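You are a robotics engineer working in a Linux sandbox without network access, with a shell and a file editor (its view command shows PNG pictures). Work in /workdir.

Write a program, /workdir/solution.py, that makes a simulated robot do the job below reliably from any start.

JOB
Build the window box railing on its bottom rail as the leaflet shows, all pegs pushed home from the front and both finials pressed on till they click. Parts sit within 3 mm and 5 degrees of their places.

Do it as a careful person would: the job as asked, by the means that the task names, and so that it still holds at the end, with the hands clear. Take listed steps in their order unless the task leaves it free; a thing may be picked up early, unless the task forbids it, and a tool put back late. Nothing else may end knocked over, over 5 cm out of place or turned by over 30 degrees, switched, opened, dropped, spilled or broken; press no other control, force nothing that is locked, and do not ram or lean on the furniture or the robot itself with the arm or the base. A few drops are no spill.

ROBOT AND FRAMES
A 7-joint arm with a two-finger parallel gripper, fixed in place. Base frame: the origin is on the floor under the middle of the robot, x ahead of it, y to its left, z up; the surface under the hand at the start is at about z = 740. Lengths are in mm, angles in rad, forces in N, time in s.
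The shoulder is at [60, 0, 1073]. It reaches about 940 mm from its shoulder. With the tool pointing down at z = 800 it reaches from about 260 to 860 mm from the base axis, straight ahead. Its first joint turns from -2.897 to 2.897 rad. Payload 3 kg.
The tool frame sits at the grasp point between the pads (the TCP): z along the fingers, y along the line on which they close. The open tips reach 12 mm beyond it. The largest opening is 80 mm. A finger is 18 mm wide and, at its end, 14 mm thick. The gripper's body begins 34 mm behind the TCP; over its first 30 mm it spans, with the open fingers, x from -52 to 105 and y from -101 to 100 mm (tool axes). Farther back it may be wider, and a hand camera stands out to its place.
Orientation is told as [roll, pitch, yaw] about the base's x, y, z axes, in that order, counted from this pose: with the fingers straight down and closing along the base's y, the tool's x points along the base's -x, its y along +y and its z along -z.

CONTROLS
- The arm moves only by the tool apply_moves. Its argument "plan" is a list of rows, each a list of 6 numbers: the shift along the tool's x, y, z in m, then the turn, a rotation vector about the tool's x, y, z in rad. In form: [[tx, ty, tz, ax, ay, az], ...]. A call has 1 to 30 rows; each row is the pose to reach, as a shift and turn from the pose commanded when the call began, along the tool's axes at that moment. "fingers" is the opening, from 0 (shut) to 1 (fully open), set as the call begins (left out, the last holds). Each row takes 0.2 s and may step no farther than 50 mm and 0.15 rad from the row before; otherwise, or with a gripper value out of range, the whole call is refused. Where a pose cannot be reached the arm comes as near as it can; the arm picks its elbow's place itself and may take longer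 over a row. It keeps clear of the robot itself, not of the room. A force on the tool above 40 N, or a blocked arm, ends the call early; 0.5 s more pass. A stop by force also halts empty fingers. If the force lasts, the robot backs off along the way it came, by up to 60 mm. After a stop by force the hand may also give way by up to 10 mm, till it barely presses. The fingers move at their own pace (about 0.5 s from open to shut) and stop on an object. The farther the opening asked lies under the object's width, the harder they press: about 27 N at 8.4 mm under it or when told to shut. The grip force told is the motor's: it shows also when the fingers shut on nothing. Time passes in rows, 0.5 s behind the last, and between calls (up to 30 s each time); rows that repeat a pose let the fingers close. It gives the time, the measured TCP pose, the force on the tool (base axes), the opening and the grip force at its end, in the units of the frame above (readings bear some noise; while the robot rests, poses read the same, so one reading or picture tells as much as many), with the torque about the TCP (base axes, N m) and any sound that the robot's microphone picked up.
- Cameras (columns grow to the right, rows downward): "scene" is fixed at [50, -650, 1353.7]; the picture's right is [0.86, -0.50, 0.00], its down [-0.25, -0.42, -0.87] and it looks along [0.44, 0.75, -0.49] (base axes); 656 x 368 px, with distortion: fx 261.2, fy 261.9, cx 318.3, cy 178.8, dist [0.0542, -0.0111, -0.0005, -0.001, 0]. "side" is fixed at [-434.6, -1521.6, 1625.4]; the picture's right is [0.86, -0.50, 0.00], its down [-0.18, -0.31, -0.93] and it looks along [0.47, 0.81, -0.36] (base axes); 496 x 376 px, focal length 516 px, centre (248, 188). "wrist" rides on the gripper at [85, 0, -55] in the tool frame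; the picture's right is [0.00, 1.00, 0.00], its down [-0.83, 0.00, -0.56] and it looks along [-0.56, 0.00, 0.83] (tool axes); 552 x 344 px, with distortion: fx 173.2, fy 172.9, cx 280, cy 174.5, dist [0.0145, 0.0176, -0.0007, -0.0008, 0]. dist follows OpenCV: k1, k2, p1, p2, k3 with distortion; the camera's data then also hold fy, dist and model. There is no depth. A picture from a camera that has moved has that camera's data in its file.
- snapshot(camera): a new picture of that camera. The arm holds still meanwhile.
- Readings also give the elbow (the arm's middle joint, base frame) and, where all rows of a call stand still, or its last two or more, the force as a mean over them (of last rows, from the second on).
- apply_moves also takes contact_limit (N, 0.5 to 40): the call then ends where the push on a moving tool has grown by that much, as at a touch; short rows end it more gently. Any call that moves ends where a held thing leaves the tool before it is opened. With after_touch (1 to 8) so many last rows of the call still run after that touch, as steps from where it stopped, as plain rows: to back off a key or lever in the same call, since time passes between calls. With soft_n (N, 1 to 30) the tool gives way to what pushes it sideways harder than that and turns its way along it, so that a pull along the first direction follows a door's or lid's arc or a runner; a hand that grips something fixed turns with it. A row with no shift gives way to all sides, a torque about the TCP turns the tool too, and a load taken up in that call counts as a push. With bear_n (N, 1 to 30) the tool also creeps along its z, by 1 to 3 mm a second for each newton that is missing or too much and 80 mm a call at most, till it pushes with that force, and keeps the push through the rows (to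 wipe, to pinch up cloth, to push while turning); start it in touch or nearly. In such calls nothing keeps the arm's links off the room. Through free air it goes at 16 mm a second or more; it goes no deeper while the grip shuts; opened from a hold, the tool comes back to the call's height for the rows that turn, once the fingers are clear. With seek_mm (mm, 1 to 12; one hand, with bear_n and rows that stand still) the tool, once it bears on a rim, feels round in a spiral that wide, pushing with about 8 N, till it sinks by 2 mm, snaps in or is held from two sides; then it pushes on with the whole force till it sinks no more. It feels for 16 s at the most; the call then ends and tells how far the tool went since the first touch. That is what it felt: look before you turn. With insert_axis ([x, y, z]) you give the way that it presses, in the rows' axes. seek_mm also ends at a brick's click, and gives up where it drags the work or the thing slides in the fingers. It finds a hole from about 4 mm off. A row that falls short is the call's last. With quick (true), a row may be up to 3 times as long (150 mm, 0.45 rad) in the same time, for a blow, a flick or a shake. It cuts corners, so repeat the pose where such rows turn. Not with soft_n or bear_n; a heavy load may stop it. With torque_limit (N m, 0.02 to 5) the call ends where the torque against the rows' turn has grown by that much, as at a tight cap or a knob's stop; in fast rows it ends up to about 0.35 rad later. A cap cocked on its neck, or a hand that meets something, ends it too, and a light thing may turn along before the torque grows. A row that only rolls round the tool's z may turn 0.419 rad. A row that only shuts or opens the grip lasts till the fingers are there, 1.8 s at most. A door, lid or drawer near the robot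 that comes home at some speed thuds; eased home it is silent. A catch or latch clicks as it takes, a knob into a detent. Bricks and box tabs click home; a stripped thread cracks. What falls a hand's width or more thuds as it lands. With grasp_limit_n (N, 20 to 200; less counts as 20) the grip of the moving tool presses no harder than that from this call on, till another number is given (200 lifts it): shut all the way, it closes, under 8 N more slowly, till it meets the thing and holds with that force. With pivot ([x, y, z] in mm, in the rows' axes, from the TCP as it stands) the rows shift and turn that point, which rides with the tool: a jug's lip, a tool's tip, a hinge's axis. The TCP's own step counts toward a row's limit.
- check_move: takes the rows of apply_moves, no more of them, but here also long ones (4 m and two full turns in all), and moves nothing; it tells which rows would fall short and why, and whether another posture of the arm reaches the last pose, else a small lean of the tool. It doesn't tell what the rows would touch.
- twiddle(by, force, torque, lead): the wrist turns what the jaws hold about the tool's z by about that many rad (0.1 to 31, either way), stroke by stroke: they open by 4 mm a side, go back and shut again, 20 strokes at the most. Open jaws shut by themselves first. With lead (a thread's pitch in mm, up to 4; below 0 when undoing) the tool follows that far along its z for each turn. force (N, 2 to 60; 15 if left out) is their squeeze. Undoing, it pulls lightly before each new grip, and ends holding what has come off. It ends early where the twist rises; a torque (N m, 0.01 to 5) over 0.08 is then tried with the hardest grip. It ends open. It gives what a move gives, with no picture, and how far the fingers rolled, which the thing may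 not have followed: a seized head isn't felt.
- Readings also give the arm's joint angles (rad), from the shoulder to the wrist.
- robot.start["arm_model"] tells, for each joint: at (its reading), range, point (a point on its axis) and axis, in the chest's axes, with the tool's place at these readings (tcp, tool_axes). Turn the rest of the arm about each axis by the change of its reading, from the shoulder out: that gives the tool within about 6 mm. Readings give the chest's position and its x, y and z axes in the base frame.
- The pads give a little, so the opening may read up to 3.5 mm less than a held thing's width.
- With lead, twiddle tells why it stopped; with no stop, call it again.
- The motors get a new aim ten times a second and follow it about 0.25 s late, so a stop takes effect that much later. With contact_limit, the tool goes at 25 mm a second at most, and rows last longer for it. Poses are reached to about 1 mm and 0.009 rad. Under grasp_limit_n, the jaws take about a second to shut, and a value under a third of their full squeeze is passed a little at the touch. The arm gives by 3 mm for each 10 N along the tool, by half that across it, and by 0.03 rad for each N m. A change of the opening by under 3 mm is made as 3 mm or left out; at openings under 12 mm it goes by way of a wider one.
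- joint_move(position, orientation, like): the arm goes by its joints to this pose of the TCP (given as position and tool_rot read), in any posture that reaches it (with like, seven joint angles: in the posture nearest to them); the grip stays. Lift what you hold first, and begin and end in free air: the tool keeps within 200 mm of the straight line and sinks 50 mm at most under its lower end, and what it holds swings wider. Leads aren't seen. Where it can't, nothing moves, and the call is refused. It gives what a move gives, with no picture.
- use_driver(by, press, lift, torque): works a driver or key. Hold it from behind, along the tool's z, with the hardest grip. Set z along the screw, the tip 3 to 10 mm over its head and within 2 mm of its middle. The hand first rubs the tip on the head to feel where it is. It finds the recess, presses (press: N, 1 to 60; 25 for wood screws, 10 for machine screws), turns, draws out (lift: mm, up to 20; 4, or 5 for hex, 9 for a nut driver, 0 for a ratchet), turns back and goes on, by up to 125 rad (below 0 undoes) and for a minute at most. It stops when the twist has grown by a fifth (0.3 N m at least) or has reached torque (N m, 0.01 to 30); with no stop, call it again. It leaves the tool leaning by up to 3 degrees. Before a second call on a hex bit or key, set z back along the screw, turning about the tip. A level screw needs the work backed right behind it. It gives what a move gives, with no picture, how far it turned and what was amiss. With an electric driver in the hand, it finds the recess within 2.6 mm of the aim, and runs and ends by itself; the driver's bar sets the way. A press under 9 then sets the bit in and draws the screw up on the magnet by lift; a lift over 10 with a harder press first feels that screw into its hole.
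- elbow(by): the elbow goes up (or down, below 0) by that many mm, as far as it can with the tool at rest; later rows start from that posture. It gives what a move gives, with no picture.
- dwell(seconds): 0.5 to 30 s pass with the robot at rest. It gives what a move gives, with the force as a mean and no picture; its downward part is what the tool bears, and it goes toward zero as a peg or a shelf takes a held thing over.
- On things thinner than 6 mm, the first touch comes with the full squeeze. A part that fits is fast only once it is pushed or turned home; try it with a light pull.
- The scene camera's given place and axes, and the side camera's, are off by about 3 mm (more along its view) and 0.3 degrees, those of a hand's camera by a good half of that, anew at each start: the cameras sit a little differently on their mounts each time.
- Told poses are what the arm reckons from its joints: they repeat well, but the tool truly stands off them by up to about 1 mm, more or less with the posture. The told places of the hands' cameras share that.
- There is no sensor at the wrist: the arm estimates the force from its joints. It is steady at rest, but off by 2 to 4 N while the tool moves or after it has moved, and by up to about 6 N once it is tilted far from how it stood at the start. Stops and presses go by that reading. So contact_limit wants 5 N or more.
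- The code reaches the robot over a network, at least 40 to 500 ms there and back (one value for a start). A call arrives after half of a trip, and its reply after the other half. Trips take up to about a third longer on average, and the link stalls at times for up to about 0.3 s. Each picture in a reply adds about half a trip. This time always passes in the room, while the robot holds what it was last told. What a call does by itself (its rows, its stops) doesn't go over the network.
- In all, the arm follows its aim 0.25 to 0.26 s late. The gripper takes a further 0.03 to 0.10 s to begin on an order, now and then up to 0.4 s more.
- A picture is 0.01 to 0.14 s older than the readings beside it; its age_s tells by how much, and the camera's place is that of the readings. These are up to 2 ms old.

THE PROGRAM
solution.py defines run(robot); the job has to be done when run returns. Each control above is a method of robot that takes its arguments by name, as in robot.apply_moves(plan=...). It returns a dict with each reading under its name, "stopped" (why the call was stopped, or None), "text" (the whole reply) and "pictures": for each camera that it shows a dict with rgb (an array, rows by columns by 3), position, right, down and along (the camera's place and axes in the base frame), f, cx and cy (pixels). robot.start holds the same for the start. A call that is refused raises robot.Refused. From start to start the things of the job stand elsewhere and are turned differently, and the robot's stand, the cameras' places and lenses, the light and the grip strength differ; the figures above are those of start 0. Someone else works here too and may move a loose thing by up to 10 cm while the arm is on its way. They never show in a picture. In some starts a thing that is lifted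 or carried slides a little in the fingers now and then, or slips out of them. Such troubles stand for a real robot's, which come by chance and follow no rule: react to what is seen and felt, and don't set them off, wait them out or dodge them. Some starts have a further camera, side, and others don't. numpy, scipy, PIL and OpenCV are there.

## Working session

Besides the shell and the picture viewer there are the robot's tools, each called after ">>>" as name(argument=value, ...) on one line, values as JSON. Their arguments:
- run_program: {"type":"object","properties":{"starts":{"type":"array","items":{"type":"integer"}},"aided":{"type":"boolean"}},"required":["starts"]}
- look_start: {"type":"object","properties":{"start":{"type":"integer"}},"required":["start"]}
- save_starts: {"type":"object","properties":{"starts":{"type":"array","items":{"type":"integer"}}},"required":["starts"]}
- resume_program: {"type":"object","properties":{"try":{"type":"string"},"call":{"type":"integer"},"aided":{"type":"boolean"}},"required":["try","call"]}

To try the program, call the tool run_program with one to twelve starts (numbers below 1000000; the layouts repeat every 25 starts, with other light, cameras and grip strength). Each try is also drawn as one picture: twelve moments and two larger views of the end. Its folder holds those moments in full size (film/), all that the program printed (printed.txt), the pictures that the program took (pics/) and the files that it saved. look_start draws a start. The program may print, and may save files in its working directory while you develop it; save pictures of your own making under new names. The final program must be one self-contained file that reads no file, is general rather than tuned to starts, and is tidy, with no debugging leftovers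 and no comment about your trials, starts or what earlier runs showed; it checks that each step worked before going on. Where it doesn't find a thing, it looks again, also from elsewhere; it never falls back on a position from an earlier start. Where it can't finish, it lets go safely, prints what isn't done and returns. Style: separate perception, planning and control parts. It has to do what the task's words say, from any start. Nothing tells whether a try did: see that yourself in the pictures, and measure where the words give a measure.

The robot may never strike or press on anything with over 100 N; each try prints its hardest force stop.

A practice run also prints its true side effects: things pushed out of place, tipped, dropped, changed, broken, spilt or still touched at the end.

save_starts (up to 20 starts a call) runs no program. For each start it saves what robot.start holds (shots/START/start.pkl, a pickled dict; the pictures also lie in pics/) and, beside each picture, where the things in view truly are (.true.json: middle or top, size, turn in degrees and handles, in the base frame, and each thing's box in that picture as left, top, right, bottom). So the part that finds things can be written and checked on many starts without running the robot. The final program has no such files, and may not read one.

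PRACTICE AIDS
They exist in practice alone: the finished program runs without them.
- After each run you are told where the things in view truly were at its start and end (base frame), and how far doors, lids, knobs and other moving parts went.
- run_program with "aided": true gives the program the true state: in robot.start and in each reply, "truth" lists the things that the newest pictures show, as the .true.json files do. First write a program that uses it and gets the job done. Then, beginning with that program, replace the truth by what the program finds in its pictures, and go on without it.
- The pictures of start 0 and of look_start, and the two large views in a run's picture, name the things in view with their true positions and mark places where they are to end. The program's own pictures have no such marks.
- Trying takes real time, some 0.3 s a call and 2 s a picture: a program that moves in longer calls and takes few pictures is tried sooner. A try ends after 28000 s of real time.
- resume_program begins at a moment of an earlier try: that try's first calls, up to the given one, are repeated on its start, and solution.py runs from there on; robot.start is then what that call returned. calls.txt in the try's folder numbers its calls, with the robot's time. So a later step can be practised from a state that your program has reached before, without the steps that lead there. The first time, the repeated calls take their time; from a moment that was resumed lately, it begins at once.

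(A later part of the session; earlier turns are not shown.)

```bash
cd /workdir && cat src/b_models.py
```

```text
# ======================================================================================
# MODELS
# The bench frame has its origin on the bench top under the middle of the bottom rail,
# x to the back, y to the left and z up. A part's frame has these axes once it is built in.
# ======================================================================================

OTHER, GREEN, BROWN, TAN, RED, CREAM, BLACK, PAPER, HAND = range(9)

RAIL_HALF_WIDTH, RAIL_HALF_LENGTH, RAIL_BOTTOM, RAIL_TOP = 22.0, 230.0, 18.0, 62.0
POST_YS = (200.0, -200.0)
SLOT_YS = tuple(51.0 * k for k in range(-3, 4))
POST_SHOULDERS, POST_HOLES = (-67.5, 55.5), (-84.5, 70.5)
POST_HEIGHT = RAIL_TOP - POST_SHOULDERS[0]
TOP_RAIL_HEIGHT = POST_HEIGHT + POST_HOLES[1]
BOARD_HEIGHT = RAIL_TOP - 22.0 + 78.0
FINIAL_HEIGHT = POST_HEIGHT + 86.0 + 24.0
PEG_SHOULDER = -12.5
BLOCK_TOP, BLOCK_HOLES = 40.0, ((45.0, -302.0), (45.0, -378.0))
RACK_FLOOR, RACK_TOP = 6.0, 26.0
RACK_SLOTS = tuple(itertools.product((-150.0, -90.0, -30.0, 30.0), (300.0, 370.0)))
CRADLE_YS = tuple(-281.0 - 36.0 * k for k in range(4))
BENCH_LOW, BENCH_HIGH = np.array([-290.0, -435.0]), np.array([303.0, 560.0])

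FACE_FRONT, FACE_BACK = turn(-90 * DEG * Y), turn(90 * DEG * Y)
HALF_TURN = turn(np.pi * Z)
TOOL_DOWN = turn(np.pi * Y)
WIDEST, FINGER_TIP = 80.0, 12.2


def both_faces(ring, material, at, half_thickness):
    """The two openings of a hole that runs through a part from front to back."""
    return [Opening(ring, material, at @ side @ FACE_FRONT @ shift(z=half_thickness))
            for side in (np.eye(4), HALF_TURN)]


def bottom_rail_shape():
    solids = [brick((-RAIL_HALF_WIDTH, -RAIL_HALF_LENGTH, RAIL_BOTTOM),
                    (RAIL_HALF_WIDTH, RAIL_HALF_LENGTH, RAIL_TOP), BROWN)]
    solids += [brick((-55, y - 16, 0), (55, y + 16, 30), TAN) for y in (-130, 130)]
    openings = [Opening(rectangle(5.35, 23.5), BROWN, shift(0, y, RAIL_TOP)) for y in SLOT_YS]
    for y in POST_YS:
        openings.append(Opening(rectangle(8.45, 11.5), BROWN, shift(0, y, RAIL_TOP)))
        openings += both_faces(circle(4.4), BROWN, shift(0, y, POST_HEIGHT + POST_HOLES[0]), RAIL_HALF_WIDTH)
    return Shape(solids, openings)


def post_shape():
    low, high = POST_SHOULDERS
    return Shape(
        [brick((-17, -17, low), (17, 17, high), BROWN, 2.1),
         Loft([rectangle(5, 8, -100.5), rectangle(8, 11, -96.5), rectangle(8, 11, low)], BROWN),
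         Loft([rectangle(8, 11, high), rectangle(8, 11, 82), rectangle(5.3, 8.3, 86)], BROWN),
         Loft([circle(4.9, 86), circle(4.9, 97.5), circle(3.2, 100.3)], TAN)],
        [opening for z in POST_HOLES for opening in both_faces(circle(4.5), BROWN, shift(z=z), 8)])


def peg_shape():
    return Shape([Loft([circle(8, -30), circle(8, PEG_SHOULDER)], TAN, FACE_BACK),
                  Loft([circle(4, PEG_SHOULDER), circle(4, 26.5), circle(1.4, 30.5)], TAN, FACE_BACK)])


def board_shape(material, half_cutout):
    """A board with chamfered ends; half_cutout is one side of its motif, from foot to top."""
    motif = [(z, y, 0) for y, z in half_cutout]
    motif += [(z, -y, 0) for y, z in half_cutout[-2:0:-1]]
    return Shape([Loft([rectangle(3.5, 21.5, -78), rectangle(5, 23, -75),
                        rectangle(5, 23, 75), rectangle(2.5, 20.5, 78)], material)],
                 both_faces(np.array(motif[::-1], float), material, np.eye(4), 5))


def top_rail_shape():
    openings = []
    for y in POST_YS:
        openings.append(Opening(rectangle(8.5, 11.5), BROWN, shift(0, y, 15)))
        openings += both_faces(circle(4.4), BROWN, shift(y=y), RAIL_HALF_WIDTH)
    openings.append(Opening(rectangle(10, 181), BROWN, shift(z=-15) @ TOOL_DOWN))
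    return Shape([brick((-RAIL_HALF_WIDTH, -RAIL_HALF_LENGTH, -15),
                        (RAIL_HALF_WIDTH, RAIL_HALF_LENGTH, 15), BROWN)], openings)


def finial_shape():
    return Shape([Ball(17, (0, 0, 7), RED), Loft([circle(14, -24), circle(14, -7)], RED)])


HEART_MOTIF = ((0, 1), (12.3, 16), (12.3, 23), (6.5, 27.5), (0, 22))
FIR_MOTIF = ((0, -4), (2.3, -4), (2.3, 1.5), (13, 1.5), (6, 13), (8.5, 13), (0, 34))

LANDMARKS = [
    bottom_rail_shape(),
    Shape([brick((19, -405, 0), (71, -275, BLOCK_TOP), TAN)],
          [Opening(rectangle(9, 12), TAN, shift(*hole, BLOCK_TOP)) for hole in BLOCK_HOLES]),
    Shape([brick((-190, y - 10, 0), (-120, y + 10, 12), TAN) for y in (-150, 150)]),
    Shape([brick((-170, 265, 0), (50, 405, RACK_TOP), TAN)]),
]
PEG_TRAY = Shape([brick((-97, -405, 0), (-30, -265, 3), BLACK)]
                 + [brick((-66, y - 7, 3), (-38, y + 7, 19), BLACK) for y in CRADLE_YS])
BENCH_TOP = Shape([brick((*BENCH_LOW, -20), (BENCH_HIGH[0], 1500, 0), GREEN)])
NEIGHBOUR = Shape([brick((-30, 488, 0), (BENCH_HIGH[0], 1500, 160), OTHER),
                   brick((60, 520, 160), (BENCH_HIGH[0], 1500, 340), OTHER)])
FIXTURES = LANDMARKS + [PEG_TRAY, BENCH_TOP, NEIGHBOUR]

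HAND_BODY = Shape([brick((-23, -104, -130), (23, 104, -36), HAND)])
FINGER = Shape([Loft([rectangle(9.4, 8.6, -9) + 7.8 * Y, rectangle(9, 7.4, 12) + 6.8 * Y], HAND),
                Loft([rectangle(10.8, 8, -26) + 18.5 * Y, rectangle(9.4, 5, -8) + 12 * Y], HAND),
                Loft([rectangle(10.8, 13, -45) + 13.5 * Y, rectangle(10.8, 8, -24) + 18.5 * Y], HAND)])


FIXED_BOXES = Boxes.between(
    ((*BENCH_LOW, -60), (BENCH_HIGH[0], 1500, 0)),
    ((-RAIL_HALF_WIDTH, -RAIL_HALF_LENGTH, RAIL_BOTTOM), (RAIL_HALF_WIDTH, RAIL_HALF_LENGTH, RAIL_TOP)),
    *(((-55, y - 16, 0), (55, y + 16, 30)) for y in (-130, 130)),
    *(((-190, y - 10, 0), (-120, y + 10, 12)) for y in (-150, 150)),
    ((19, -405, 0), (71, -275, BLOCK_TOP)),
    ((-170, 265, 0), (50, 405, RACK_TOP)),
    ((-97, -405, 0), (-30, -265, 3)),
    *(((-66, y - 7, 0), (-38, y + 7, 19)) for y in CRADLE_YS),
    ((-30, 488, 0), (BENCH_HIGH[0], 1500, 160)), ((50, 500, 0), (BENCH_HIGH[0], 1500, 360)),
    ((335, 100, -700), (1200, 1500, 1500)), ((560, -1500, -700), (1200, 100, 1500)),
    ((-600, -1500, -700), (1200, -620, 60)), ((-600, -1500, 0), (1200, -720, 300)),
)
UNSEEN_BOXES = Boxes.between(((*BENCH_LOW, 0), (*BENCH_HIGH, 205)), ((200, -300, 0), (320, 320, 275)))

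CAMERA = shift(85, 0, -55) @ pose(np.array([Y, -unit([0.83, 0, 0.56]), unit([-0.56, 0, 0.83])]).T)
HAND_BOXES = Boxes.between(
    ((-20, -103, -62), (20, 103, -34), 4), ((-32, -103, -100), (32, 103, -58), 8),
    ((-52, -17, -82), (-20, 17, -45)), ((-47, -90, -165), (47, 47, -100), 15),
) + Boxes.between(((-17, -14, -24), (17, 14, 0))).at(CAMERA) + Boxes.rods(
    np.array([[88.0, 0, -76]]), np.array([[35.0, 0, -105]]), [14.0])
FINGER_BOXES = Boxes.between(((-9.2, 0, -8), (9.2, 14, FINGER_TIP), 1), ((-10.6, 0, -38), (10.6, 26.5, -24), 1)) + (
    Boxes.between(((-9.8, -12, -39), (9.8, 0, -1.5), 1)).at(shift(0, 14, FINGER_TIP) @ turn(18 * DEG * X)))
PAD_POINTS = np.mgrid[-7.5:8:3, 0:1, -4:12:3].reshape(3, -1).T


def jaws(tools, opening):
    """The poses of the two fingers, each with its pad's face in its own x-z plane."""
    out = pose(position=np.multiply.outer(np.divide(opening, 2), Y))
    return tools @ out, tools @ HALF_TURN @ out


def hand_clearance(tools, opening, obstacles, most=15.0):
    return np.min([HAND_BOXES.at(tools).clearance(obstacles, most)]
                  + [FINGER_BOXES.at(jaw).clearance(obstacles, most) for jaw in jaws(tools, opening)], 0)


def turns_about(axis, count):
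    return turn(np.outer(np.arange(count) * 2 * np.pi / count, axis))


def slides(axis, farthest):
    return pose(position=np.outer(np.arange(-farthest, farthest + 1, 6), axis))


@dataclass
class Grasps(Table):
    """Ways to put the hand to a part, in the part's frame."""
    tool: np.ndarray
    width: np.ndarray
    cost: np.ndarray


def pinches(boxes, *families, step=10):
    """Grasps from all sides of a part that leave the hand clear of it and the pads well on it.

    A family is the axis that the fingers close along, the part's width there, the points to
    aim at, and how far short of them the tool may stay.
    """
    rows = []
    for closing, width, centres, depths in families:
        level = pose(np.array([cross(closing, Z), closing, Z]).T)
        rows += [(shift(*centre) @ level @ spin @ shift(z=-depth), width, depth / 20 + np.linalg.norm(centre) / 300)
                 for centre in centres for depth in depths for spin in turns_about(Y, 360 // step)]
    grasps = Grasps(*map(np.array, zip(*rows)))
    pads = PAD_POINTS @ grasps.tool[:, :3, :3].transpose(0, 2, 1) + grasps.tool[:, None, :3, 3]
    cover = boxes.contain(pads).mean(1)
    grasps.cost += 1 - cover
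    return grasps[(cover > 0.13) & (hand_clearance(grasps.tool, grasps.width + 6, boxes) > 2.2)]


def rough_pinches(boxes, tools):
    """Grasps that meet a part at a slant or at its very end: good enough to get it out of a tight spot."""
    tools = tools.reshape(-1, 4, 4)
    points = np.mgrid[-10:11:5, -39:40:1.0, -8:13:5].reshape(3, -1).T
    inside = boxes.contain(points @ tools[:, :3, :3].transpose(0, 2, 1) + tools[:, None, :3, 3])
    grasps = Grasps(tools, 2 * (inside * abs(points[:, 1])).max(1) + 1, np.zeros(len(tools)))
    return grasps[inside.any(1) & (hand_clearance(tools, grasps.width + 6, boxes) > 1.5)]


def presses_from_above(*points):
    """The shut fingertips set flat on some points."""
    tools = np.array([shift(*point) @ spin @ TOOL_DOWN @ shift(z=-FINGER_TIP)
                      for point in points for spin in turns_about(Z, 8)])
    return Grasps(tools, np.zeros(len(tools)), np.zeros(len(tools)))


def touching(tools, point, way):
    """Tool poses shifted till the edge or corner of the shut fingertips that is foremost along a way is at a point."""
    corners = rectangle(9, 14, FINGER_TIP) @ tools[:, :3, :3].transpose(0, 2, 1)
    ahead = (corners @ way)[..., None]
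    foremost = ahead > ahead.max(1, keepdims=True) - 0.5
    return pose(tools[:, :3, :3], point - (corners * foremost).sum(1) / foremost.sum(1))


def presses_on_head():
    """The shut fingertips set at a slant against a peg's head."""
    tilts = np.arange(10, 51, 10) * DEG
    tools = (turn(np.outer(-tilts, Y))[:, None] @ turns_about(Z, 16) @ TOOL_DOWN).reshape(-1, 4, 4)
    costs = np.repeat(abs(tilts - 0.5), 16) + 1.2 * abs(tools[:, 0, 1])
    return Grasps(touching(tools, (-30, 0, -1.5), X), np.zeros(len(tools)), costs)


def touches_from_above(point):
    """An edge of the shut fingertips set on a point, from all sides."""
    tilts = turn(np.outer(np.arange(5, 66, 15), DEG * Y))
    tools = (turns_about(Z, 16)[:, None, None] @ tilts[:, None] @ turns_about(Z, 4) @ TOOL_DOWN).reshape(-1, 4, 4)
    return Grasps(touching(tools, point, -Z), np.zeros(len(tools)), np.zeros(len(tools)))


@dataclass(eq=False)
class Kind:
    """A kind of part in the kit."""
    name: str
    count: int
    shape: Shape
    boxes: Boxes             # its bulk, for keeping clear of it
    symmetries: np.ndarray   # the turns that leave it as it is
    end_for_end: np.ndarray
    lookalikes: list         # series of further changes of pose that leave it looking much the same
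    rests: list              # the attitudes in which it is found on a level top, the steadiest first
    grasps: Grasps = None
    presses: Grasps = None
    rough: Grasps = None


UPSIDE_DOWN, ON_ITS_SIDE = turn(np.pi * X), turn(90 * DEG * X)


def post_kind():
    low, high = POST_SHOULDERS
    boxes = Boxes.between(((-17, -17, low), (17, 17, high)), ((-8, -11, -100.5), (8, 11, 86)),
                          ((-5, -5, 86), (5, 5, 100.5), 2))
    body = np.outer([-52, -34, -16, 0, 14, 28, 36, 44], Z)
    grasps = pinches(boxes, (X, 34, body, (0, 7, 14)), (Y, 34, body, (0, 7, 14)),
                     (X, 16, [74 * Z, -84 * Z], (0, 5)), (Y, 22, [74 * Z, -84 * Z], (0, 5)))
    level = pinches(boxes, (X, 34, np.outer([-50, -20, 10, 38, 92], Z), (0, 7)), step=20).tool
    return Kind("post", 2, post_shape(), boxes, turns_about(Z, 2), shift(z=low + high) @ UPSIDE_DOWN,
                [slides(Z, 30), turns_about(Z, 24)[:12], slides(Z, 6)], [FACE_FRONT, ON_ITS_SIDE, np.eye(4)],
                grasps, presses_from_above(100.5 * Z), rough_pinches(boxes, turns_about(Z, 16)[:8, None] @ level))


def peg_kind():
    boxes = Boxes.between(((-31.5, -8, -8), (PEG_SHOULDER + 1.5, 8, 8), 7.5), ((PEG_SHOULDER, -4, -4), (30.5, 4, 4), 4))
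    grasps = pinches(boxes, (Y, 16, np.outer([-21, -25], X), (0, 3, 5.5, 8)), step=5)
    level = pinches(boxes, (Y, 16, [-21 * X], (5.5, 8)), step=15).tool
    skews = turn(np.outer([-45, -30, -15, 15, 30, 45], DEG * Z))
    return Kind("peg", 4, peg_shape(), boxes, turns_about(X, 36), HALF_TURN, [], [turn(5 * DEG * Y)],
                grasps, presses_on_head(), rough_pinches(boxes, level[:, None] @ skews))


def board_kind(name, count, material, motif):
    boxes = Boxes.between(((-5, -23, -78), (5, 23, 78)))
    grasps = pinches(boxes, (X, 10, [66 * Z], (0, 4)), (Y, 46, np.outer([66, 45, 0], Z), (0, 9, 13, 17)))
    return Kind(name, count, board_shape(material, motif), boxes, turns_about(Z, 2), UPSIDE_DOWN, [slides(Z, 18)],
                [FACE_FRONT, np.eye(4)], grasps, presses_from_above(78 * Z))


def top_rail_kind():
    boxes = Boxes.between(((-RAIL_HALF_WIDTH, -RAIL_HALF_LENGTH, -15), (RAIL_HALF_WIDTH, RAIL_HALF_LENGTH, 15)))
    grasps = pinches(boxes, (X, 44, np.outer([-24, 0, 24], Y), (0, 6)), step=15)
    return Kind("top rail", 1, top_rail_shape(), boxes, turns_about(Z, 2), UPSIDE_DOWN, [slides(Y, 54)],
                [np.eye(4)], grasps, presses_from_above(15 * Z))


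def finial_kind():
    boxes = Boxes.between(((-17, -17, -10), (17, 17, 24), 17), ((-14, -14, -24), (14, 14, -7), 4))
    return Kind("finial", 2, finial_shape(), boxes, turns_about(Z, 24), UPSIDE_DOWN, [],
                [np.eye(4), turn(85 * DEG * Y)], pinches(boxes, (Y, 34, [7 * Z], (0, 3, 6)), step=5),
                presses_from_above(24 * Z))


def leaflet_kind():
    """The leaflet on its stand: not a part of the kit, but it stands loose on the bench."""
    sheet = shift(-100) @ turn(33 * DEG * Y)
    shape = Shape([Loft([rectangle(2, 212), rectangle(2, 212, 317)], PAPER, sheet), brick((-96, -208, 0), (96, 208, 2), PAPER)])
    boxes = Boxes.between(((-6, -215, 0), (12, 215, 322))).at(sheet) + Boxes.between(
        ((-98, -211, 0), (100, 211, 3)), ((20, -211, 0), (100, 211, 170)))
    return Kind("leaflet", 1, shape, boxes, np.eye(4)[None], np.eye(4), [], [np.eye(4)])


LEAFLET, LEAFLET_PLACE = leaflet_kind(), shift(180)
POST, PEG, TOP_RAIL, FINIAL = post_kind(), peg_kind(), top_rail_kind(), finial_kind()
HEART, FIR = board_kind("heart board", 4, RED, HEART_MOTIF), board_kind("fir board", 3, CREAM, FIR_MOTIF)
KINDS = TOP_RAIL, POST, FINIAL, HEART, FIR, PEG


@dataclass(eq=False)
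class Seat:
    """A place for a part, and how the part gets into it."""
    pose: np.ndarray
    way: np.ndarray = field(default_factory=lambda: -Z)  # the direction in which it goes in
    depth: float = 0.0    # how far it travels from the mouth till it is home
    hover: float = 14.0   # how far before the mouth it is lined up
    short: float = 0.0    # how far from home it is let go, to be pressed home afterwards
    force: float = 7.0    # the push that sets it in
    presses: tuple = ()   # the ever harder pushes that it needs after that
    clicks: bool = False  # whether it is home only with a click
    catch: float = 2.5    # how far off the middle the mouth still takes it

    @property
    def travel(self):
        """The shift from where the part is let go back to where it is lined up."""
        return -self.way * (self.depth + self.hover - self.short)

    def backed(self, distance):
        return moved(self.pose, -distance * self.way)

    def misfit(self, part):
        """How far a part is from home: along the way in, across it, and as an angle."""
        offset = (self.pose - part.pose)[:3, 3]
        along = offset @ self.way
        angle = apart(self.pose @ part.kind.symmetries, part.pose)[1].min()
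        if len(part.kind.symmetries) > 2:
            angle = np.arccos(np.clip(self.way @ part.pose[:3, :3] @ self.way, -1, 1))
        return along, np.linalg.norm(offset - along * self.way), angle

    def holds(self, part):
        """Whether a part has entered this seat, home or not."""
        along, across, angle = self.misfit(part)
        return -6 < along < self.depth - 3 and across < 7 and angle < 12 * DEG


def peg_seats(height):
    return [Seat(shift(-RAIL_HALF_WIDTH - PEG_SHOULDER, y, height), X, 43, 6, 22, 14, (18, 30)) for y in POST_YS]


def board_seats(ys):
    return [Seat(shift(0, y, BOARD_HEIGHT), depth=22, force=12, catch=1.8) for y in ys]


STEPS = (
    ("posts", POST, [Seat(shift(0, y, POST_HEIGHT), depth=33, force=16, catch=3.2) for y in POST_YS]),
    ("lower pegs", PEG, peg_seats(POST_HEIGHT + POST_HOLES[0])),
    ("heart boards", HEART, board_seats(SLOT_YS[::2])),
    ("fir boards", FIR, board_seats(SLOT_YS[1::2])),
    ("top rail", TOP_RAIL, [Seat(shift(z=TOP_RAIL_HEIGHT), depth=45, force=16, catch=3.2)]),
    ("upper pegs", PEG, peg_seats(TOP_RAIL_HEIGHT)),
    ("finials", FINIAL, [Seat(shift(0, y, FINIAL_HEIGHT), depth=14.5, force=14, presses=(18, 28, 38, 40), clicks=True)
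                         for y in POST_YS]),
)
SEATS = {kind: [seat for _, other, seats in STEPS if other is kind for seat in seats] for kind in KINDS}
RACK_SEATS = [Seat(shift(x, y, RACK_FLOOR + 78), depth=RACK_TOP - RACK_FLOOR, force=12) for x, y in RACK_SLOTS]
BLOCK_SEATS = [Seat(shift(x, y, BLOCK_TOP - POST_SHOULDERS[0]), depth=33, force=16) for x, y in BLOCK_HOLES]
TRAY_PLACES = [shift(-62.8, y, 20.3) for y in CRADLE_YS]
OPEN_BENCH = np.array([[-220.0, -300.0], [-95.0, 215.0]])   # where a part that falls is easiest to get again
WORKROOM = Boxes.between(((-125, -262, 0), (75, 262, 270)))
HOLDERS = {POST: BLOCK_SEATS, HEART: RACK_SEATS, FIR: RACK_SEATS, TOP_RAIL: [Seat(shift(-164, 0, 27))]}
```

```bash
cd /workdir && sed -n '/^class Table/,$p' src/a_geometry.py | sed -n 1,140p; sed -n '/^class Scene/,$p' src/c_perception.py
```

```text
class Table:
    """For dataclasses whose fields are arrays of one length: they are indexed and joined row by row."""

    def __bool__(self):
        return True

    def __len__(self):
        return len(next(iter(vars(self).values())))

    def __getitem__(self, index):
        return type(self)(*(column[index] for column in vars(self).values()))

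    def __add__(self, other):
        return type(self)(*map(np.concatenate, zip(vars(self).values(), vars(other).values())))


@dataclass
class Boxes(Table):
    """Boxes with rounded edges: the pose and half size of each one's core, and a radius round it."""
    poses: np.ndarray
    halves: np.ndarray
    radii: np.ndarray

    @staticmethod
    def between(*corners):
        """Boxes from (low corner, high corner) or (low corner, high corner, radius of the edges)."""
        low, high = (np.array([box[k] for box in corners], float) for k in (0, 1))
        radii = np.array([box[2] if len(box) > 2 else 0.0 for box in corners], float)
        return Boxes(pose(position=(low + high) / 2), (high - low) / 2 - radii[:, None], radii)

    @staticmethod
    def rods(starts, ends, radii):
        along = unit(ends - starts)
        side = unit(cross(along, np.roll(along, 1, -1) * [1, -1, 1] + [0.3, 0.1, 0.2]))
        halves = np.linalg.norm(ends - starts, axis=-1)[..., None] / 2 * Z
        return Boxes(pose(np.stack([side, cross(along, side), along], -1), (starts + ends) / 2), halves, np.array(radii))

    def at(self, frames):
        """The boxes carried to a pose, or to each of a stack of poses."""
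        return Boxes(frames[..., None, :, :] @ self.poses, self.halves, self.radii)

    def extents(self):
        """Half sizes of the upright boxes that hold these."""
        return (abs(self.poses[..., :3, :3]) @ self.halves[..., None])[..., 0] + self.radii[..., None]

    def contain(self, points):
        return np.any([np.linalg.norm(np.maximum(abs(place(inverse(frame), points)) - half, 0), axis=-1) <= radius
                       for frame, half, radius in zip(self.poses, self.halves, self.radii)], 0)

    def clearance(self, others, most=15.0):
        """The least gap, up to most, to some other boxes: one figure for each pose of a stack."""
        poses = self.poses.reshape(-1, *self.poses.shape[-3:])
        halves = np.broadcast_to(self.halves, poses.shape[:2] + (3,))
        centres, extents = poses[..., :3, 3], self.extents().reshape(halves.shape) + most
        result = np.full(len(poses), most)
        for frame, half, radius, extent in zip(others.poses, others.halves, others.radii, others.extents()):
            stack, box = np.nonzero((abs(centres - frame[:3, 3]) < extents + extent).all(-1))
            if len(stack):
                gaps = separation(inverse(frame) @ poses[stack, box], halves[stack, box], half)
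                np.minimum.at(result, stack, gaps - self.radii[box] - radius)
        return result


def separation(poses, halves, half):
    """Gaps between boxes at these poses and one box at the origin, by separating axes."""
    own = poses[:, :3, :3].transpose(0, 2, 1)
    centres = poses[:, None, :3, 3]
    nearest = np.clip(centres, -half, half)
    nearest -= centres + np.clip(((nearest - centres) * own).sum(2), -halves, halves)[:, None] @ own
    crossed = cross(own[:, :, None], np.eye(3)).reshape(-1, 9, 3)
    axes = unit(np.concatenate([np.broadcast_to(np.eye(3), own.shape), own, crossed, nearest], 1) + 1e-7)
    reach = abs(axes) @ half + (abs(axes @ poses[:, :3, :3]) * halves[:, None]).sum(2)
    return (abs((axes * centres).sum(2)) - reach).max(1)


class Scene:
    """What is believed about the loose things on the bench."""

    def __init__(self, random):
        self.parts, self.random = [], random

    @property
    def bodies(self):
        return FIXED + self.parts

    def missing(self, kind):
        return kind.count - sum(part.kind is kind for part in self.parts)

    def update(self, views):
        """Forget what is no longer where it was, fit the rest anew and search for what is missing.

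        A part that was built in is given up only if it turns up elsewhere.
        """
        for part in self.parts:
            if part.kind is not LEAFLET:
                fit(part, views, self.bodies, (0.5, 0.5, 0.5, 0.01, 0.01, 0.01), reaches=(3, 2, 1.5))
        doubted = [part for part in self.parts if part.kind is LEAFLET or self.doubts(part, views)]
        self.parts[:] = [part for part in self.parts if part not in doubted]
        backdrop, found = Backdrop(views, self.bodies), []

        def adopt(part):
            self.parts.append(part)
            backdrop.add(part)

        adopt(find_leaflet(backdrop, self.bodies, self.random))
        for board in boards_in_rack(backdrop, self.bodies):
            if self.missing(board.kind) and self.vacant(board.pose):
                adopt(board)
        for kind in KINDS:
            for guesses in usual_places(kind):
                if self.missing(kind) and self.vacant(guesses[0]):
                    part = likeliest(kind, guesses, views, self.bodies)
                    if self.believable(part, views, strictly=True):
                        adopt(part)
            for _ in range(self.missing(kind) + 2):
                if self.missing(kind) and self.believable(part := search(kind, backdrop, self.bodies, self.random), views):
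                    adopt(part)
                    found.append(part)
        for part in found if len(found) > 1 else ():
            if part.kind is not PEG:
                settle(part, views, self.bodies)
        for part in doubted:
            if part.built and self.missing(part.kind) and self.vacant(part.pose):
                self.parts.append(part)

    def vacant(self, frame):
        return all(np.linalg.norm((frame - part.pose)[:3, 3]) > 12 for part in self.parts)

    def doubts(self, part, views):
        colour, edges, area = likeness(part, views, self.bodies)
        return area > 250 and colour + edges < (0.3 if part.built else 0.9)

    def believable(self, part, views, strictly=False):
        colour, edges, area = likeness(part, views, self.bodies)
        return (colour > 0.5 + 0.2 * strictly and edges > (0.6 if strictly or part.kind is PEG else 0.4)
                and support(part, views, self.bodies) > max(300, area) and part.pose[1, 3] < 465)

    def confirm(self, part, views, doubt=1.5):
        """Fit a part to views from close by, then with a wider reach; False where they do not bear it out."""
        before = part.pose
        for spread, reaches, enough in ((doubt, (5, 4, 3, 2, 1.5), 1.05), (4 * doubt, (12, 9, 7, 5, 4, 3, 2, 1.5), 1.35)):
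            fit(part, views, self.bodies, np.repeat([spread, spread / 50], 3), reaches=reaches)
            colour, edges, _ = likeness(part, views, self.bodies)
            if colour > 0.2 and edges > 0.45 and colour + edges > enough:
                return True
            part.pose = before
        return False

    def tell_ends(self, post, view):
        """Make sure, from close by, which way round a post lies."""
        rivals = [post.pose @ flip @ roll for flip in (np.eye(4), POST.end_for_end) for roll in turns_about(Z, 4)[:2]]
        post.pose = max(rivals, key=lambda guess: merit(post, guess, [view], self.bodies, 1.5))

    def in_hand(self, part, tool, view):
        """See whether a held part has sunk or turned between the pads.

        One view along the pads tells little, so the part keeps its pose unless another is clearly better.
        """
        believed, down = part.pose, -tool[2, :3]
        pads = tool @ shift(z=4) @ turn(np.arctan2(down[0], down[2]) * Y)
        others = [body for body in self.bodies if body is not part]

        def unlikeliness(guess):
            distance, angle = apart(pads, guess @ inverse(believed) @ pads)
            return distance / 100 + angle / 2

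        def worth(guess, reach):
            return merit(part, guess, [view], self.bodies, reach) - 400 * unlikeliness(guess)

        def fitted(guess, play):
            trial = Body(part.shape, guess)
            fit(trial, [view], others, (0.4, 0.6, play, 0.005, play / 70, 0.005), pads, (3, 2, 1.5))
            colour, edges, _ = likeness(trial, [view], others)
            return edges + min(colour, 0.6) - unlikeliness(trial.pose), trial.pose

        usual, near = fitted(believed, 0.4)
        if usual < 1.2 and part.kind not in (HEART, FIR):
            twists = np.mgrid[0:1, 0:1, 0:13:4, 0:1, -0.48:0.5:0.04, 0:1].reshape(6, -1).T
            guesses = sorted(pads @ from_twist(twists) @ inverse(pads) @ believed, key=lambda guess: -worth(guess, 4))
            score, found = max((fitted(guess, 1.5) for guess in guesses[:4]), key=lambda result: result[0])
            if score > max(usual + 0.15, 1.05) and worth(found, 2) > worth(near, 2):
                part.pose = found
```

```bash
cd /workdir && cat dev/t_plan.py dev/state.py dev/probe.py dev/lg.sh dev/build.py dev/m_self.py dev/lib.py dev/lay.py
```

```text
import os; os.environ['OMP_NUM_THREADS']='1'
from lib import *
from S import *
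import time
def tilt(T): return int(np.degrees(np.arccos(-T[2,2])))
def setup(s):
    G,ps=pickle.load(open(f'/workdir/dev/lay{s}.pkl','rb')); K={k.name:k for k in KINDS+(LEAFLET,)}; parts=[Part(K[n].shape,p,K[n]) for n,p in ps]
    d=pickle.load(open(f'/workdir/shots/{s}/start.pkl','rb')); return parts,Planner(Kinematics(d,G),parts,np.random.default_rng(0)),np.array(d['joint angles'])
ii=lambda v:','.join(str(int(round(x))) for x in v)
RT=[]; V=os.environ.get('V')
if __name__=='__main__':
 for s in map(int,sys.argv[1:]):
    parts,P,q=setup(s); o=f'== {s}'; t0=time.time()
    for name,kind,seats in STEPS:
      for seat in seats:
        for it in range(6):
            t=time.time(); x=P.next_move(kind,seat)
            if isinstance(x,Drag): o+=f"\n  DRAG {x.part.kind.name} {ii(x.part.pose[:3,3])} by {ii(x.stroke)}"; x.part.pose=moved(x.part.pose,x.stroke); continue
            if not x: o+=f'\n  FAIL {name} {[(ii(p.pose[:3,3]),len(P.picks(p)[0])) for p in parts if p.kind is kind and not p.built]}'; break
            g=Grasps(inverse(x.part.pose)@x.pick.tool,x.pick.width,0); back=shift(z=-STAND_OFF)
            if x.seat is None:
                o+=f'\n  rough {x.part.kind.name} w{g.width} tilt {tilt(x.pick.tool)}'; g.tool=settled_grasp(x.part.kind,g.tool,15.3 if x.part.kind is PEG else g.width-1); x.seat,x.put=P.set_down(x.part,inverse(g.tool),g.width,x.pick.joints)
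                if x.part.kind is POST: x.seat=P.stations(x.part,5,True)[0]
            a=P.arm.solve(np.array([x.pick.tool@back,moved(x.pick.tool,x.lift),moved(x.put.tool,x.seat.travel),x.put.tool@back]),np.array([x.pick.joints]*2+[x.put.joints]*2),8)[0]
            t1=time.time(); r0=P.route(q,a[0],g.width+8); r=P.route(a[1],a[2],g.width,x.part,inverse(g.tool)); RT.append((time.time()-t1,len(r0) if r0 is not None else 0,len(r) if r is not None else 0)); V and r is not None and print(x.part.kind.name,ii(P.arm.forward(a[1])[:3,3]),'|',[ii(f[:3,3]) for f in P.arm.forward(r)],'|',ii(P.arm.forward(a[2])[:3,3]),round(RT[-1][0],1),len(r0)); q=a[3]; bad=['to']*(r0 is None)+['carry']*(r is None)
            was=x.part.pose; x.part.pose=x.seat.backed(x.seat.short)
            if x.seat is seat and seat.presses:
                h=P.press(x.part,seat,seat.short,q)
                if not h: bad.append('press')
                else:
                    T=moved(h.tool,-(seat.short+seat.hover)*seat.way); qq=P.posture(T,h.joints)
                    if P.route(q,qq,0) is None: bad.append('topress')
                    q=P.posture(T@back,qq)
            if x.cost>5.5 or bad or x.seat is not seat or time.time()-t>8: o+=f"\n  {x.part.kind.name} {ii(was[:3,3])} > {ii(x.seat.pose[:3,3])} c{x.cost:.1f} tilt {tilt(x.pick.tool)},{tilt(x.put.tool)} {time.time()-t:.0f}s {'BAD '+str(bad) if bad else ''}"
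            x.part.pose=x.seat.pose
            if x.seat is seat: x.part.built=True; break
    print(o,'| total',round(time.time()-t0),'route mean/max',np.mean(RT,0),np.max(RT,0),flush=True); RT=[]
from lib import *
from S import *
import os
def state(run,n):
    f=sorted(x for x in glob.glob(f'/workdir/runs/{run}/s[0-9]*.pkl') if int(x[-8:-4])<=n)[-1]; d=pickle.load(open(f,'rb'))
    K={k.name:k for k in KINDS+(LEAFLET,)}; parts=[Part(K[a].shape,p,K[a],b) for a,p,b,h in d['parts']]
    st=pickle.load(open(f'/workdir/shots/{int(run.split("start")[1])%25}/start.pkl','rb'))
    return d,parts,Planner(Kinematics(st,d['frame']),parts,np.random.default_rng(0)),np.array(d['reading']['joint angles'])


# ---- dev probe
import builtins,pickle,time,traceback,os
np.set_printoptions(precision=3,suppress=True,linewidth=250)
_LOG=open('log.txt','w'); _T0=time.time(); _N=[0,0]
def print(*a): builtins.print(*[round(float(x),2) if isinstance(x,(float,np.floating)) else tuple(round(float(y),2) for y in x) if isinstance(x,tuple) else x for x in a],file=_LOG,flush=True)
class _Proxy:
    def __init__(s,r): s._r=r; s.start=r.start; s.Refused=r.Refused
    def __getattr__(s,n):
        def f(**k):
            _N[0]+=1
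            try: r=getattr(s._r,n)(**k)
            except s._r.Refused as e: print('  #',_N[0],n,'REFUSED',str(e)[:300],'FROM',s.b.arm.joints.tolist(),'TO',np.round(k.get('like',0),3).tolist()); raise
            if n=='snapshot':
                b=s.b; c=k['camera']; p=dict(r['pictures'][c]); cv2.imwrite(f's{_N[0]:04d}.jpg',p.pop('rgb')[:,:,::-1],[1,96,cv2.IMWRITE_JPEG_SAMPLING_FACTOR,cv2.IMWRITE_JPEG_SAMPLING_FACTOR_444])
                pickle.dump(dict(pic=p,cam=c,reading={a:v for a,v in b.arm.reading.items() if a!='pictures'},frame=b.arm.frame,mount=b.arm.mount,truth=r.get('truth'),parts=[(q.kind.name,q.pose,q.built,q is b.held) for q in b.scene.parts]),open(f's{_N[0]:04d}.pkl','wb'))
                print('  #',_N[0],'snap')
            else:
                ex={a:v for a,v in r.items() if a not in('stopped','text','time','position','tool_rot','force','ft_torque','gripper_width','gripper_force','joint angles','elbow','chest position','chest axes','pictures','truth') and 'joints allow' not in a and 'stopped' not in a and 'mean' not in a}
                print('  #',_N[0],n[:5],r['time'],{a:(len(v) if a=='plan' else round(v,2)) for a,v in k.items() if a not in('position','orientation','like')},place(inverse(s.b.arm.frame),r['position']).round(1),'F',(np.array(r['force'])@s.b.arm.frame[:3,:3]).round(),'w',r['gripper_width'],('dq',np.abs(np.array(r['joint angles'])-k['like']).max().round(2)) [1] if 'like' in k else '',(r['stopped'] or '').replace('the force on the tool changed by as much as was asked; the commanded pose now lies on the ro','CONTACT')[:110].split('CONTACT')[0],(str(ex)[-110:]+' Q '+str(r['joint angles']) if 'reach' in str(ex) else ex) or '')
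            return r
        return f
_upd=Scene.update
def _update(self,views):
    _upd(self,views); _N[1]+=1
    print('UPDATE',[(p.kind.name[:4],p.pose[:3,3].round().astype(int).tolist()) for p in self.parts if not p.built],'missing',[k.name for k in KINDS if self.missing(k)])
    if _N[1]==1: pickle.dump((_P.b.arm.frame,[(p.kind.name,p.pose) for p in self.parts]),open('lay.pkl','wb'))
Scene.update=_update
def _wrap(cls,name,after=None,before=None):
    f=getattr(cls,name)
    def g(self,*a,**k):
        c=before(self,*a,**k) if before else None
        r=f(self,*a,**k)
        if after: after(self,r,c,*a,**k)
        return r
    setattr(cls,name,g)
_i=lambda v:np.round(v).astype(int).tolist()
_tw=lambda a,b:(to_twist(inverse(a)@b)*[1,1,1,57.3,57.3,57.3]).round(1)
_lk=lambda p,v,s:'%.2f %.2f %d'%likeness(p,v,s.bodies)
def _cf(s,r,c,p,v,*a):
    t=_tw(c,p.pose); print('  confirm' if r and abs(t[:3]).max()<2.5 else 'CONFIRM',p.kind.name,r,t,_lk(p,v,s))
_wrap(Scene,'confirm',_cf,lambda s,p,*a:p.pose)
_wrap(Scene,'in_hand',lambda s,r,c,p,T,v:print('  grip' if p.pose is c else 'GRIP SHIFT',_tw(np.eye(4),inverse(T)@p.pose@inverse(c)@T),_lk(p,[v],s)),lambda s,p,*a:p.pose)
_wrap(Planner,'next_move',lambda s,r,c,*a:print('move',type(r).__name__,*([r.part.kind.name,_i(r.part.pose[:3,3]),_i(r.stroke) if isinstance(r,Drag) else r.seat and _i(r.seat.pose[:3,3]),r.cost,'t',_P.b.arm.reading['time']] if r else [])))
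_wrap(Builder,'insert',lambda s,r,c,*a:print('  inserted' if _N[0]-c<9 else 'INSERTED',r,'calls',_N[0]-c),lambda *a:_N[0])
_wrap(Builder,'press',lambda s,r,c,p,seat,f:print('  pressed',seat.misfit(p),seat in s.pressed))
_wrap(Builder,'inspect',lambda s,*a:print('inspected',[(p.kind.name[:3],)+tuple(np.round(np.multiply(seat.misfit(p),[1,1,57.3]),1).tolist()) for seat,p in s.filled.items() if np.abs(np.multiply(seat.misfit(p),[1,1,20])).max()>1.2],len(s.filled)))
_cal=calibrate
def calibrate(*a):
    r=_cal(*a); print('bench',r[2],to_twist(r[1])); return r
def _sb(self,m): Exception.__init__(self,m); print('SETBACK',m[:150],'#',_N[0])
Setback.__init__=_sb
_B=Builder; _run=run
def Builder(robot):
    _P.b=_B(_P); MAIN(_P.b); return _P.b
def run(robot):
    global _P
    _P=_Proxy(robot)
    try: _run(_P)
    except Exception: print(traceback.format_exc()); builtins.print(traceback.format_exc()[-300:])
    print('END',round(time.time()-_T0),'cpu',round(time.process_time()),'t',_P.b.arm.reading['time'])
#!/bin/bash
# brief log: only notable lines
for r in "$@"; do echo "== $r"; grep -v '^  ' /workdir/runs/$r/log.txt | awk '/^move/{m=$0; next} {if(m!=""){print m; m=""} print}' | cut -c1-${W:-170} | sed 's/^UPDATE.*missing/UPDATE missing/' ; done
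import sys,glob
s=''.join(open(f).read() for f in sorted(glob.glob('/workdir/src/*.py')))
mode=sys.argv[1] if len(sys.argv)>1 else 'dev'
if mode!='final':
    s="import os\nos.environ['OMP_NUM_THREADS']=os.environ['OPENBLAS_NUM_THREADS']='1'\n"+s+open('/workdir/dev/probe.py').read()
    s+={'dev':'def MAIN(b): pass\n','survey':'def MAIN(b): b.build=b.find_bench\n'}.get(mode) or open(mode).read()
open('/workdir/solution.py','w').write(s.rstrip('\n')+'\n')
def MAIN(b):
    def build():
        b.find_bench(); P=b.planner; K=P.arm; arm=b.arm; rnd=np.random.default_rng(int(abs(arm.frame[0,3]))); out=[]
        base=K.points[0]*[1,1,0]; n=0
        while n<45:
            yaw=rnd.uniform(-.7,.7); d=np.array([np.cos(yaw),np.sin(yaw),0])
            R=turn((yaw+rnd.uniform(-1,1))*Z)@turn(-rnd.uniform(0,1.9)*Y)@turn(rnd.uniform(-3.1,3.1)*Z)@TOOL_DOWN
            wr=base+d*300+Z*rnd.uniform(90,420); T=moved(R,wr+R[:3,2]*207)
            q,ok=K.solve(T[None],K.seeds(T[None])[0][rnd.integers(9)],30,ease=.5); q=q[0]
            if not ok[0] or K.room(q)<.1 or hand_clearance(T[None],80,P.obstacles(),40)[0]<39 or K.links(q).clearance(P.obstacles())[0]<14: continue
            if hand_clearance(moved(T,-80*d)[None],80,P.obstacles(),40)[0]<25 or hand_clearance(moved(T,-160*d)[None],80,P.obstacles()[:len(FIXED_BOXES)],40)[0]<25: continue
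            n+=1
            try: b.travel(T,q)
            except Setback: continue
            for k in range(12):
                arm.slide(moved(arm.aim,-16*d),16.1)
                msg=[v for a,v in arm.reading.items() if 'out of reach' in a]
                out.append((n,arm.joints,msg,arm.reading['stopped']))
                if msg or arm.reading['stopped']: arm.aim=arm.tool; break
            arm.slide(T,20)
            pickle.dump((arm.frame,{k:v for k,v in arm.robot.start.items() if k not in('pictures','truth')},out),open('self.pkl','wb'))
    b.build=build
import glob,pickle,sys,types,numpy as np,cv2
sys.path.insert(0,'/workdir/dev')
from mont import mont
S=types.ModuleType('S'); sys.modules['S']=S
for f in sorted(glob.glob('/workdir/src/*.py')): exec(compile(open(f).read(),f,'exec'),S.__dict__)
np.set_printoptions(precision=2,suppress=True,linewidth=170)
def toolpose(r): return S.pose(S.Rotation.from_euler('xyz',r['tool_rot']).as_matrix()@np.diag([-1.,1,-1]),r['position'])
def overlay(view,bodies,s=3,only=None,crop=None):
    im=cv2.resize(view.rgb[:,:,::-1].astype(np.uint8),None,fx=s,fy=s,interpolation=cv2.INTER_CUBIC)
    for b in (only or bodies):
        e=S.visible_edges(view,b,bodies)
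        for p,k in zip(e['pixels'],e['kind']): cv2.circle(im,tuple(np.int32(np.round((p+.5)*s-.5))),1,[(255,255,0),(255,0,255),(0,255,255)][k],-1)
    if crop is not None:
        c=np.int32((view.project(np.array(crop[0],float))[0]+.5)*s); w,h=crop[1:]
        im=cv2.getRectSubPix(im,(w,h),(float(np.clip(c[0],0,im.shape[1]-1)),float(np.clip(c[1],0,im.shape[0]-1))))
    return im[::-1,::-1].copy() if view.hand else im
def hand(r):
    T=toolpose(r); w=r['gripper_width']; return [S.Body(S.HAND_BODY,T),S.Body(S.FINGER,T@S.shift(y=w/2)),S.Body(S.FINGER,T@S.HALF_TURN@S.shift(y=w/2))]
from lib import *
from S import *
from tr import things
import pickle
HE=np.array([(-150,300),(-90,370),(-30,370),(30,300)],float); FI=np.array([(-150,370),(-90,300),(-30,300)],float)
def bench_of(T):
    """bench pose from true board places"""
    best=None
    H=np.array([t['centre'][:2] for t in T if t['name']=='heart board']).reshape(-1,2); F=np.array([t['centre'][:2] for t in T if t['name']=='fir board']).reshape(-1,2)
    for yaw in (0,45,-45,90,-90,180):
        R=turn(yaw*DEG*Z)[:2,:2]
        for h in HE:
            o=H[0]-R@h
            dh=(H[:,None]-(HE@R.T+o)); df=(F[:,None]-(FI@R.T+o))
            d=np.vstack([dh[np.arange(len(H)),np.linalg.norm(dh,axis=2).argmin(1)],df[np.arange(len(F)),np.linalg.norm(df,axis=2).argmin(1)]])
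            c=np.abs(d).sum()
            if best is None or c<best[0]: best=(c,o+d.mean(0),yaw)
    return shift(*best[1],740)@turn(best[2]*DEG*Z),best[2]
def layout(s):
    T=things(s); B,yaw=bench_of(T); return T,B,yaw
if __name__=='__main__':
  for s in range(25):
    d=pickle.load(open(f'/workdir/shots/{s}/start.pkl','rb'))
    T,B,yaw=layout(s); I=inverse(B)
    f=lambda n,tl=True:' '.join(f"({','.join(str(int(round(c))) for c in place(I,t['centre']))})y{int(t['yaw']-yaw)%180}"+(f"t{t['tilt']}" if t['tilt'] else '') for t in T if t['name']==n)
    pegs=[place(I,t['centre']) for t in T if t['name']=='peg']; out=[p for p in pegs if abs(p[0]+62.7)>4 or abs(p[2]-20)>2]
    print(s,B[:2,3].round(),yaw,'rob',place(I,[60,0,0])[:2].round(),'P',f('railing post'),'F',f('finial').replace('y','/'),'R',f('top rail'),'pegs',len(pegs),[p.round().astype(int).tolist() for p in out])
```

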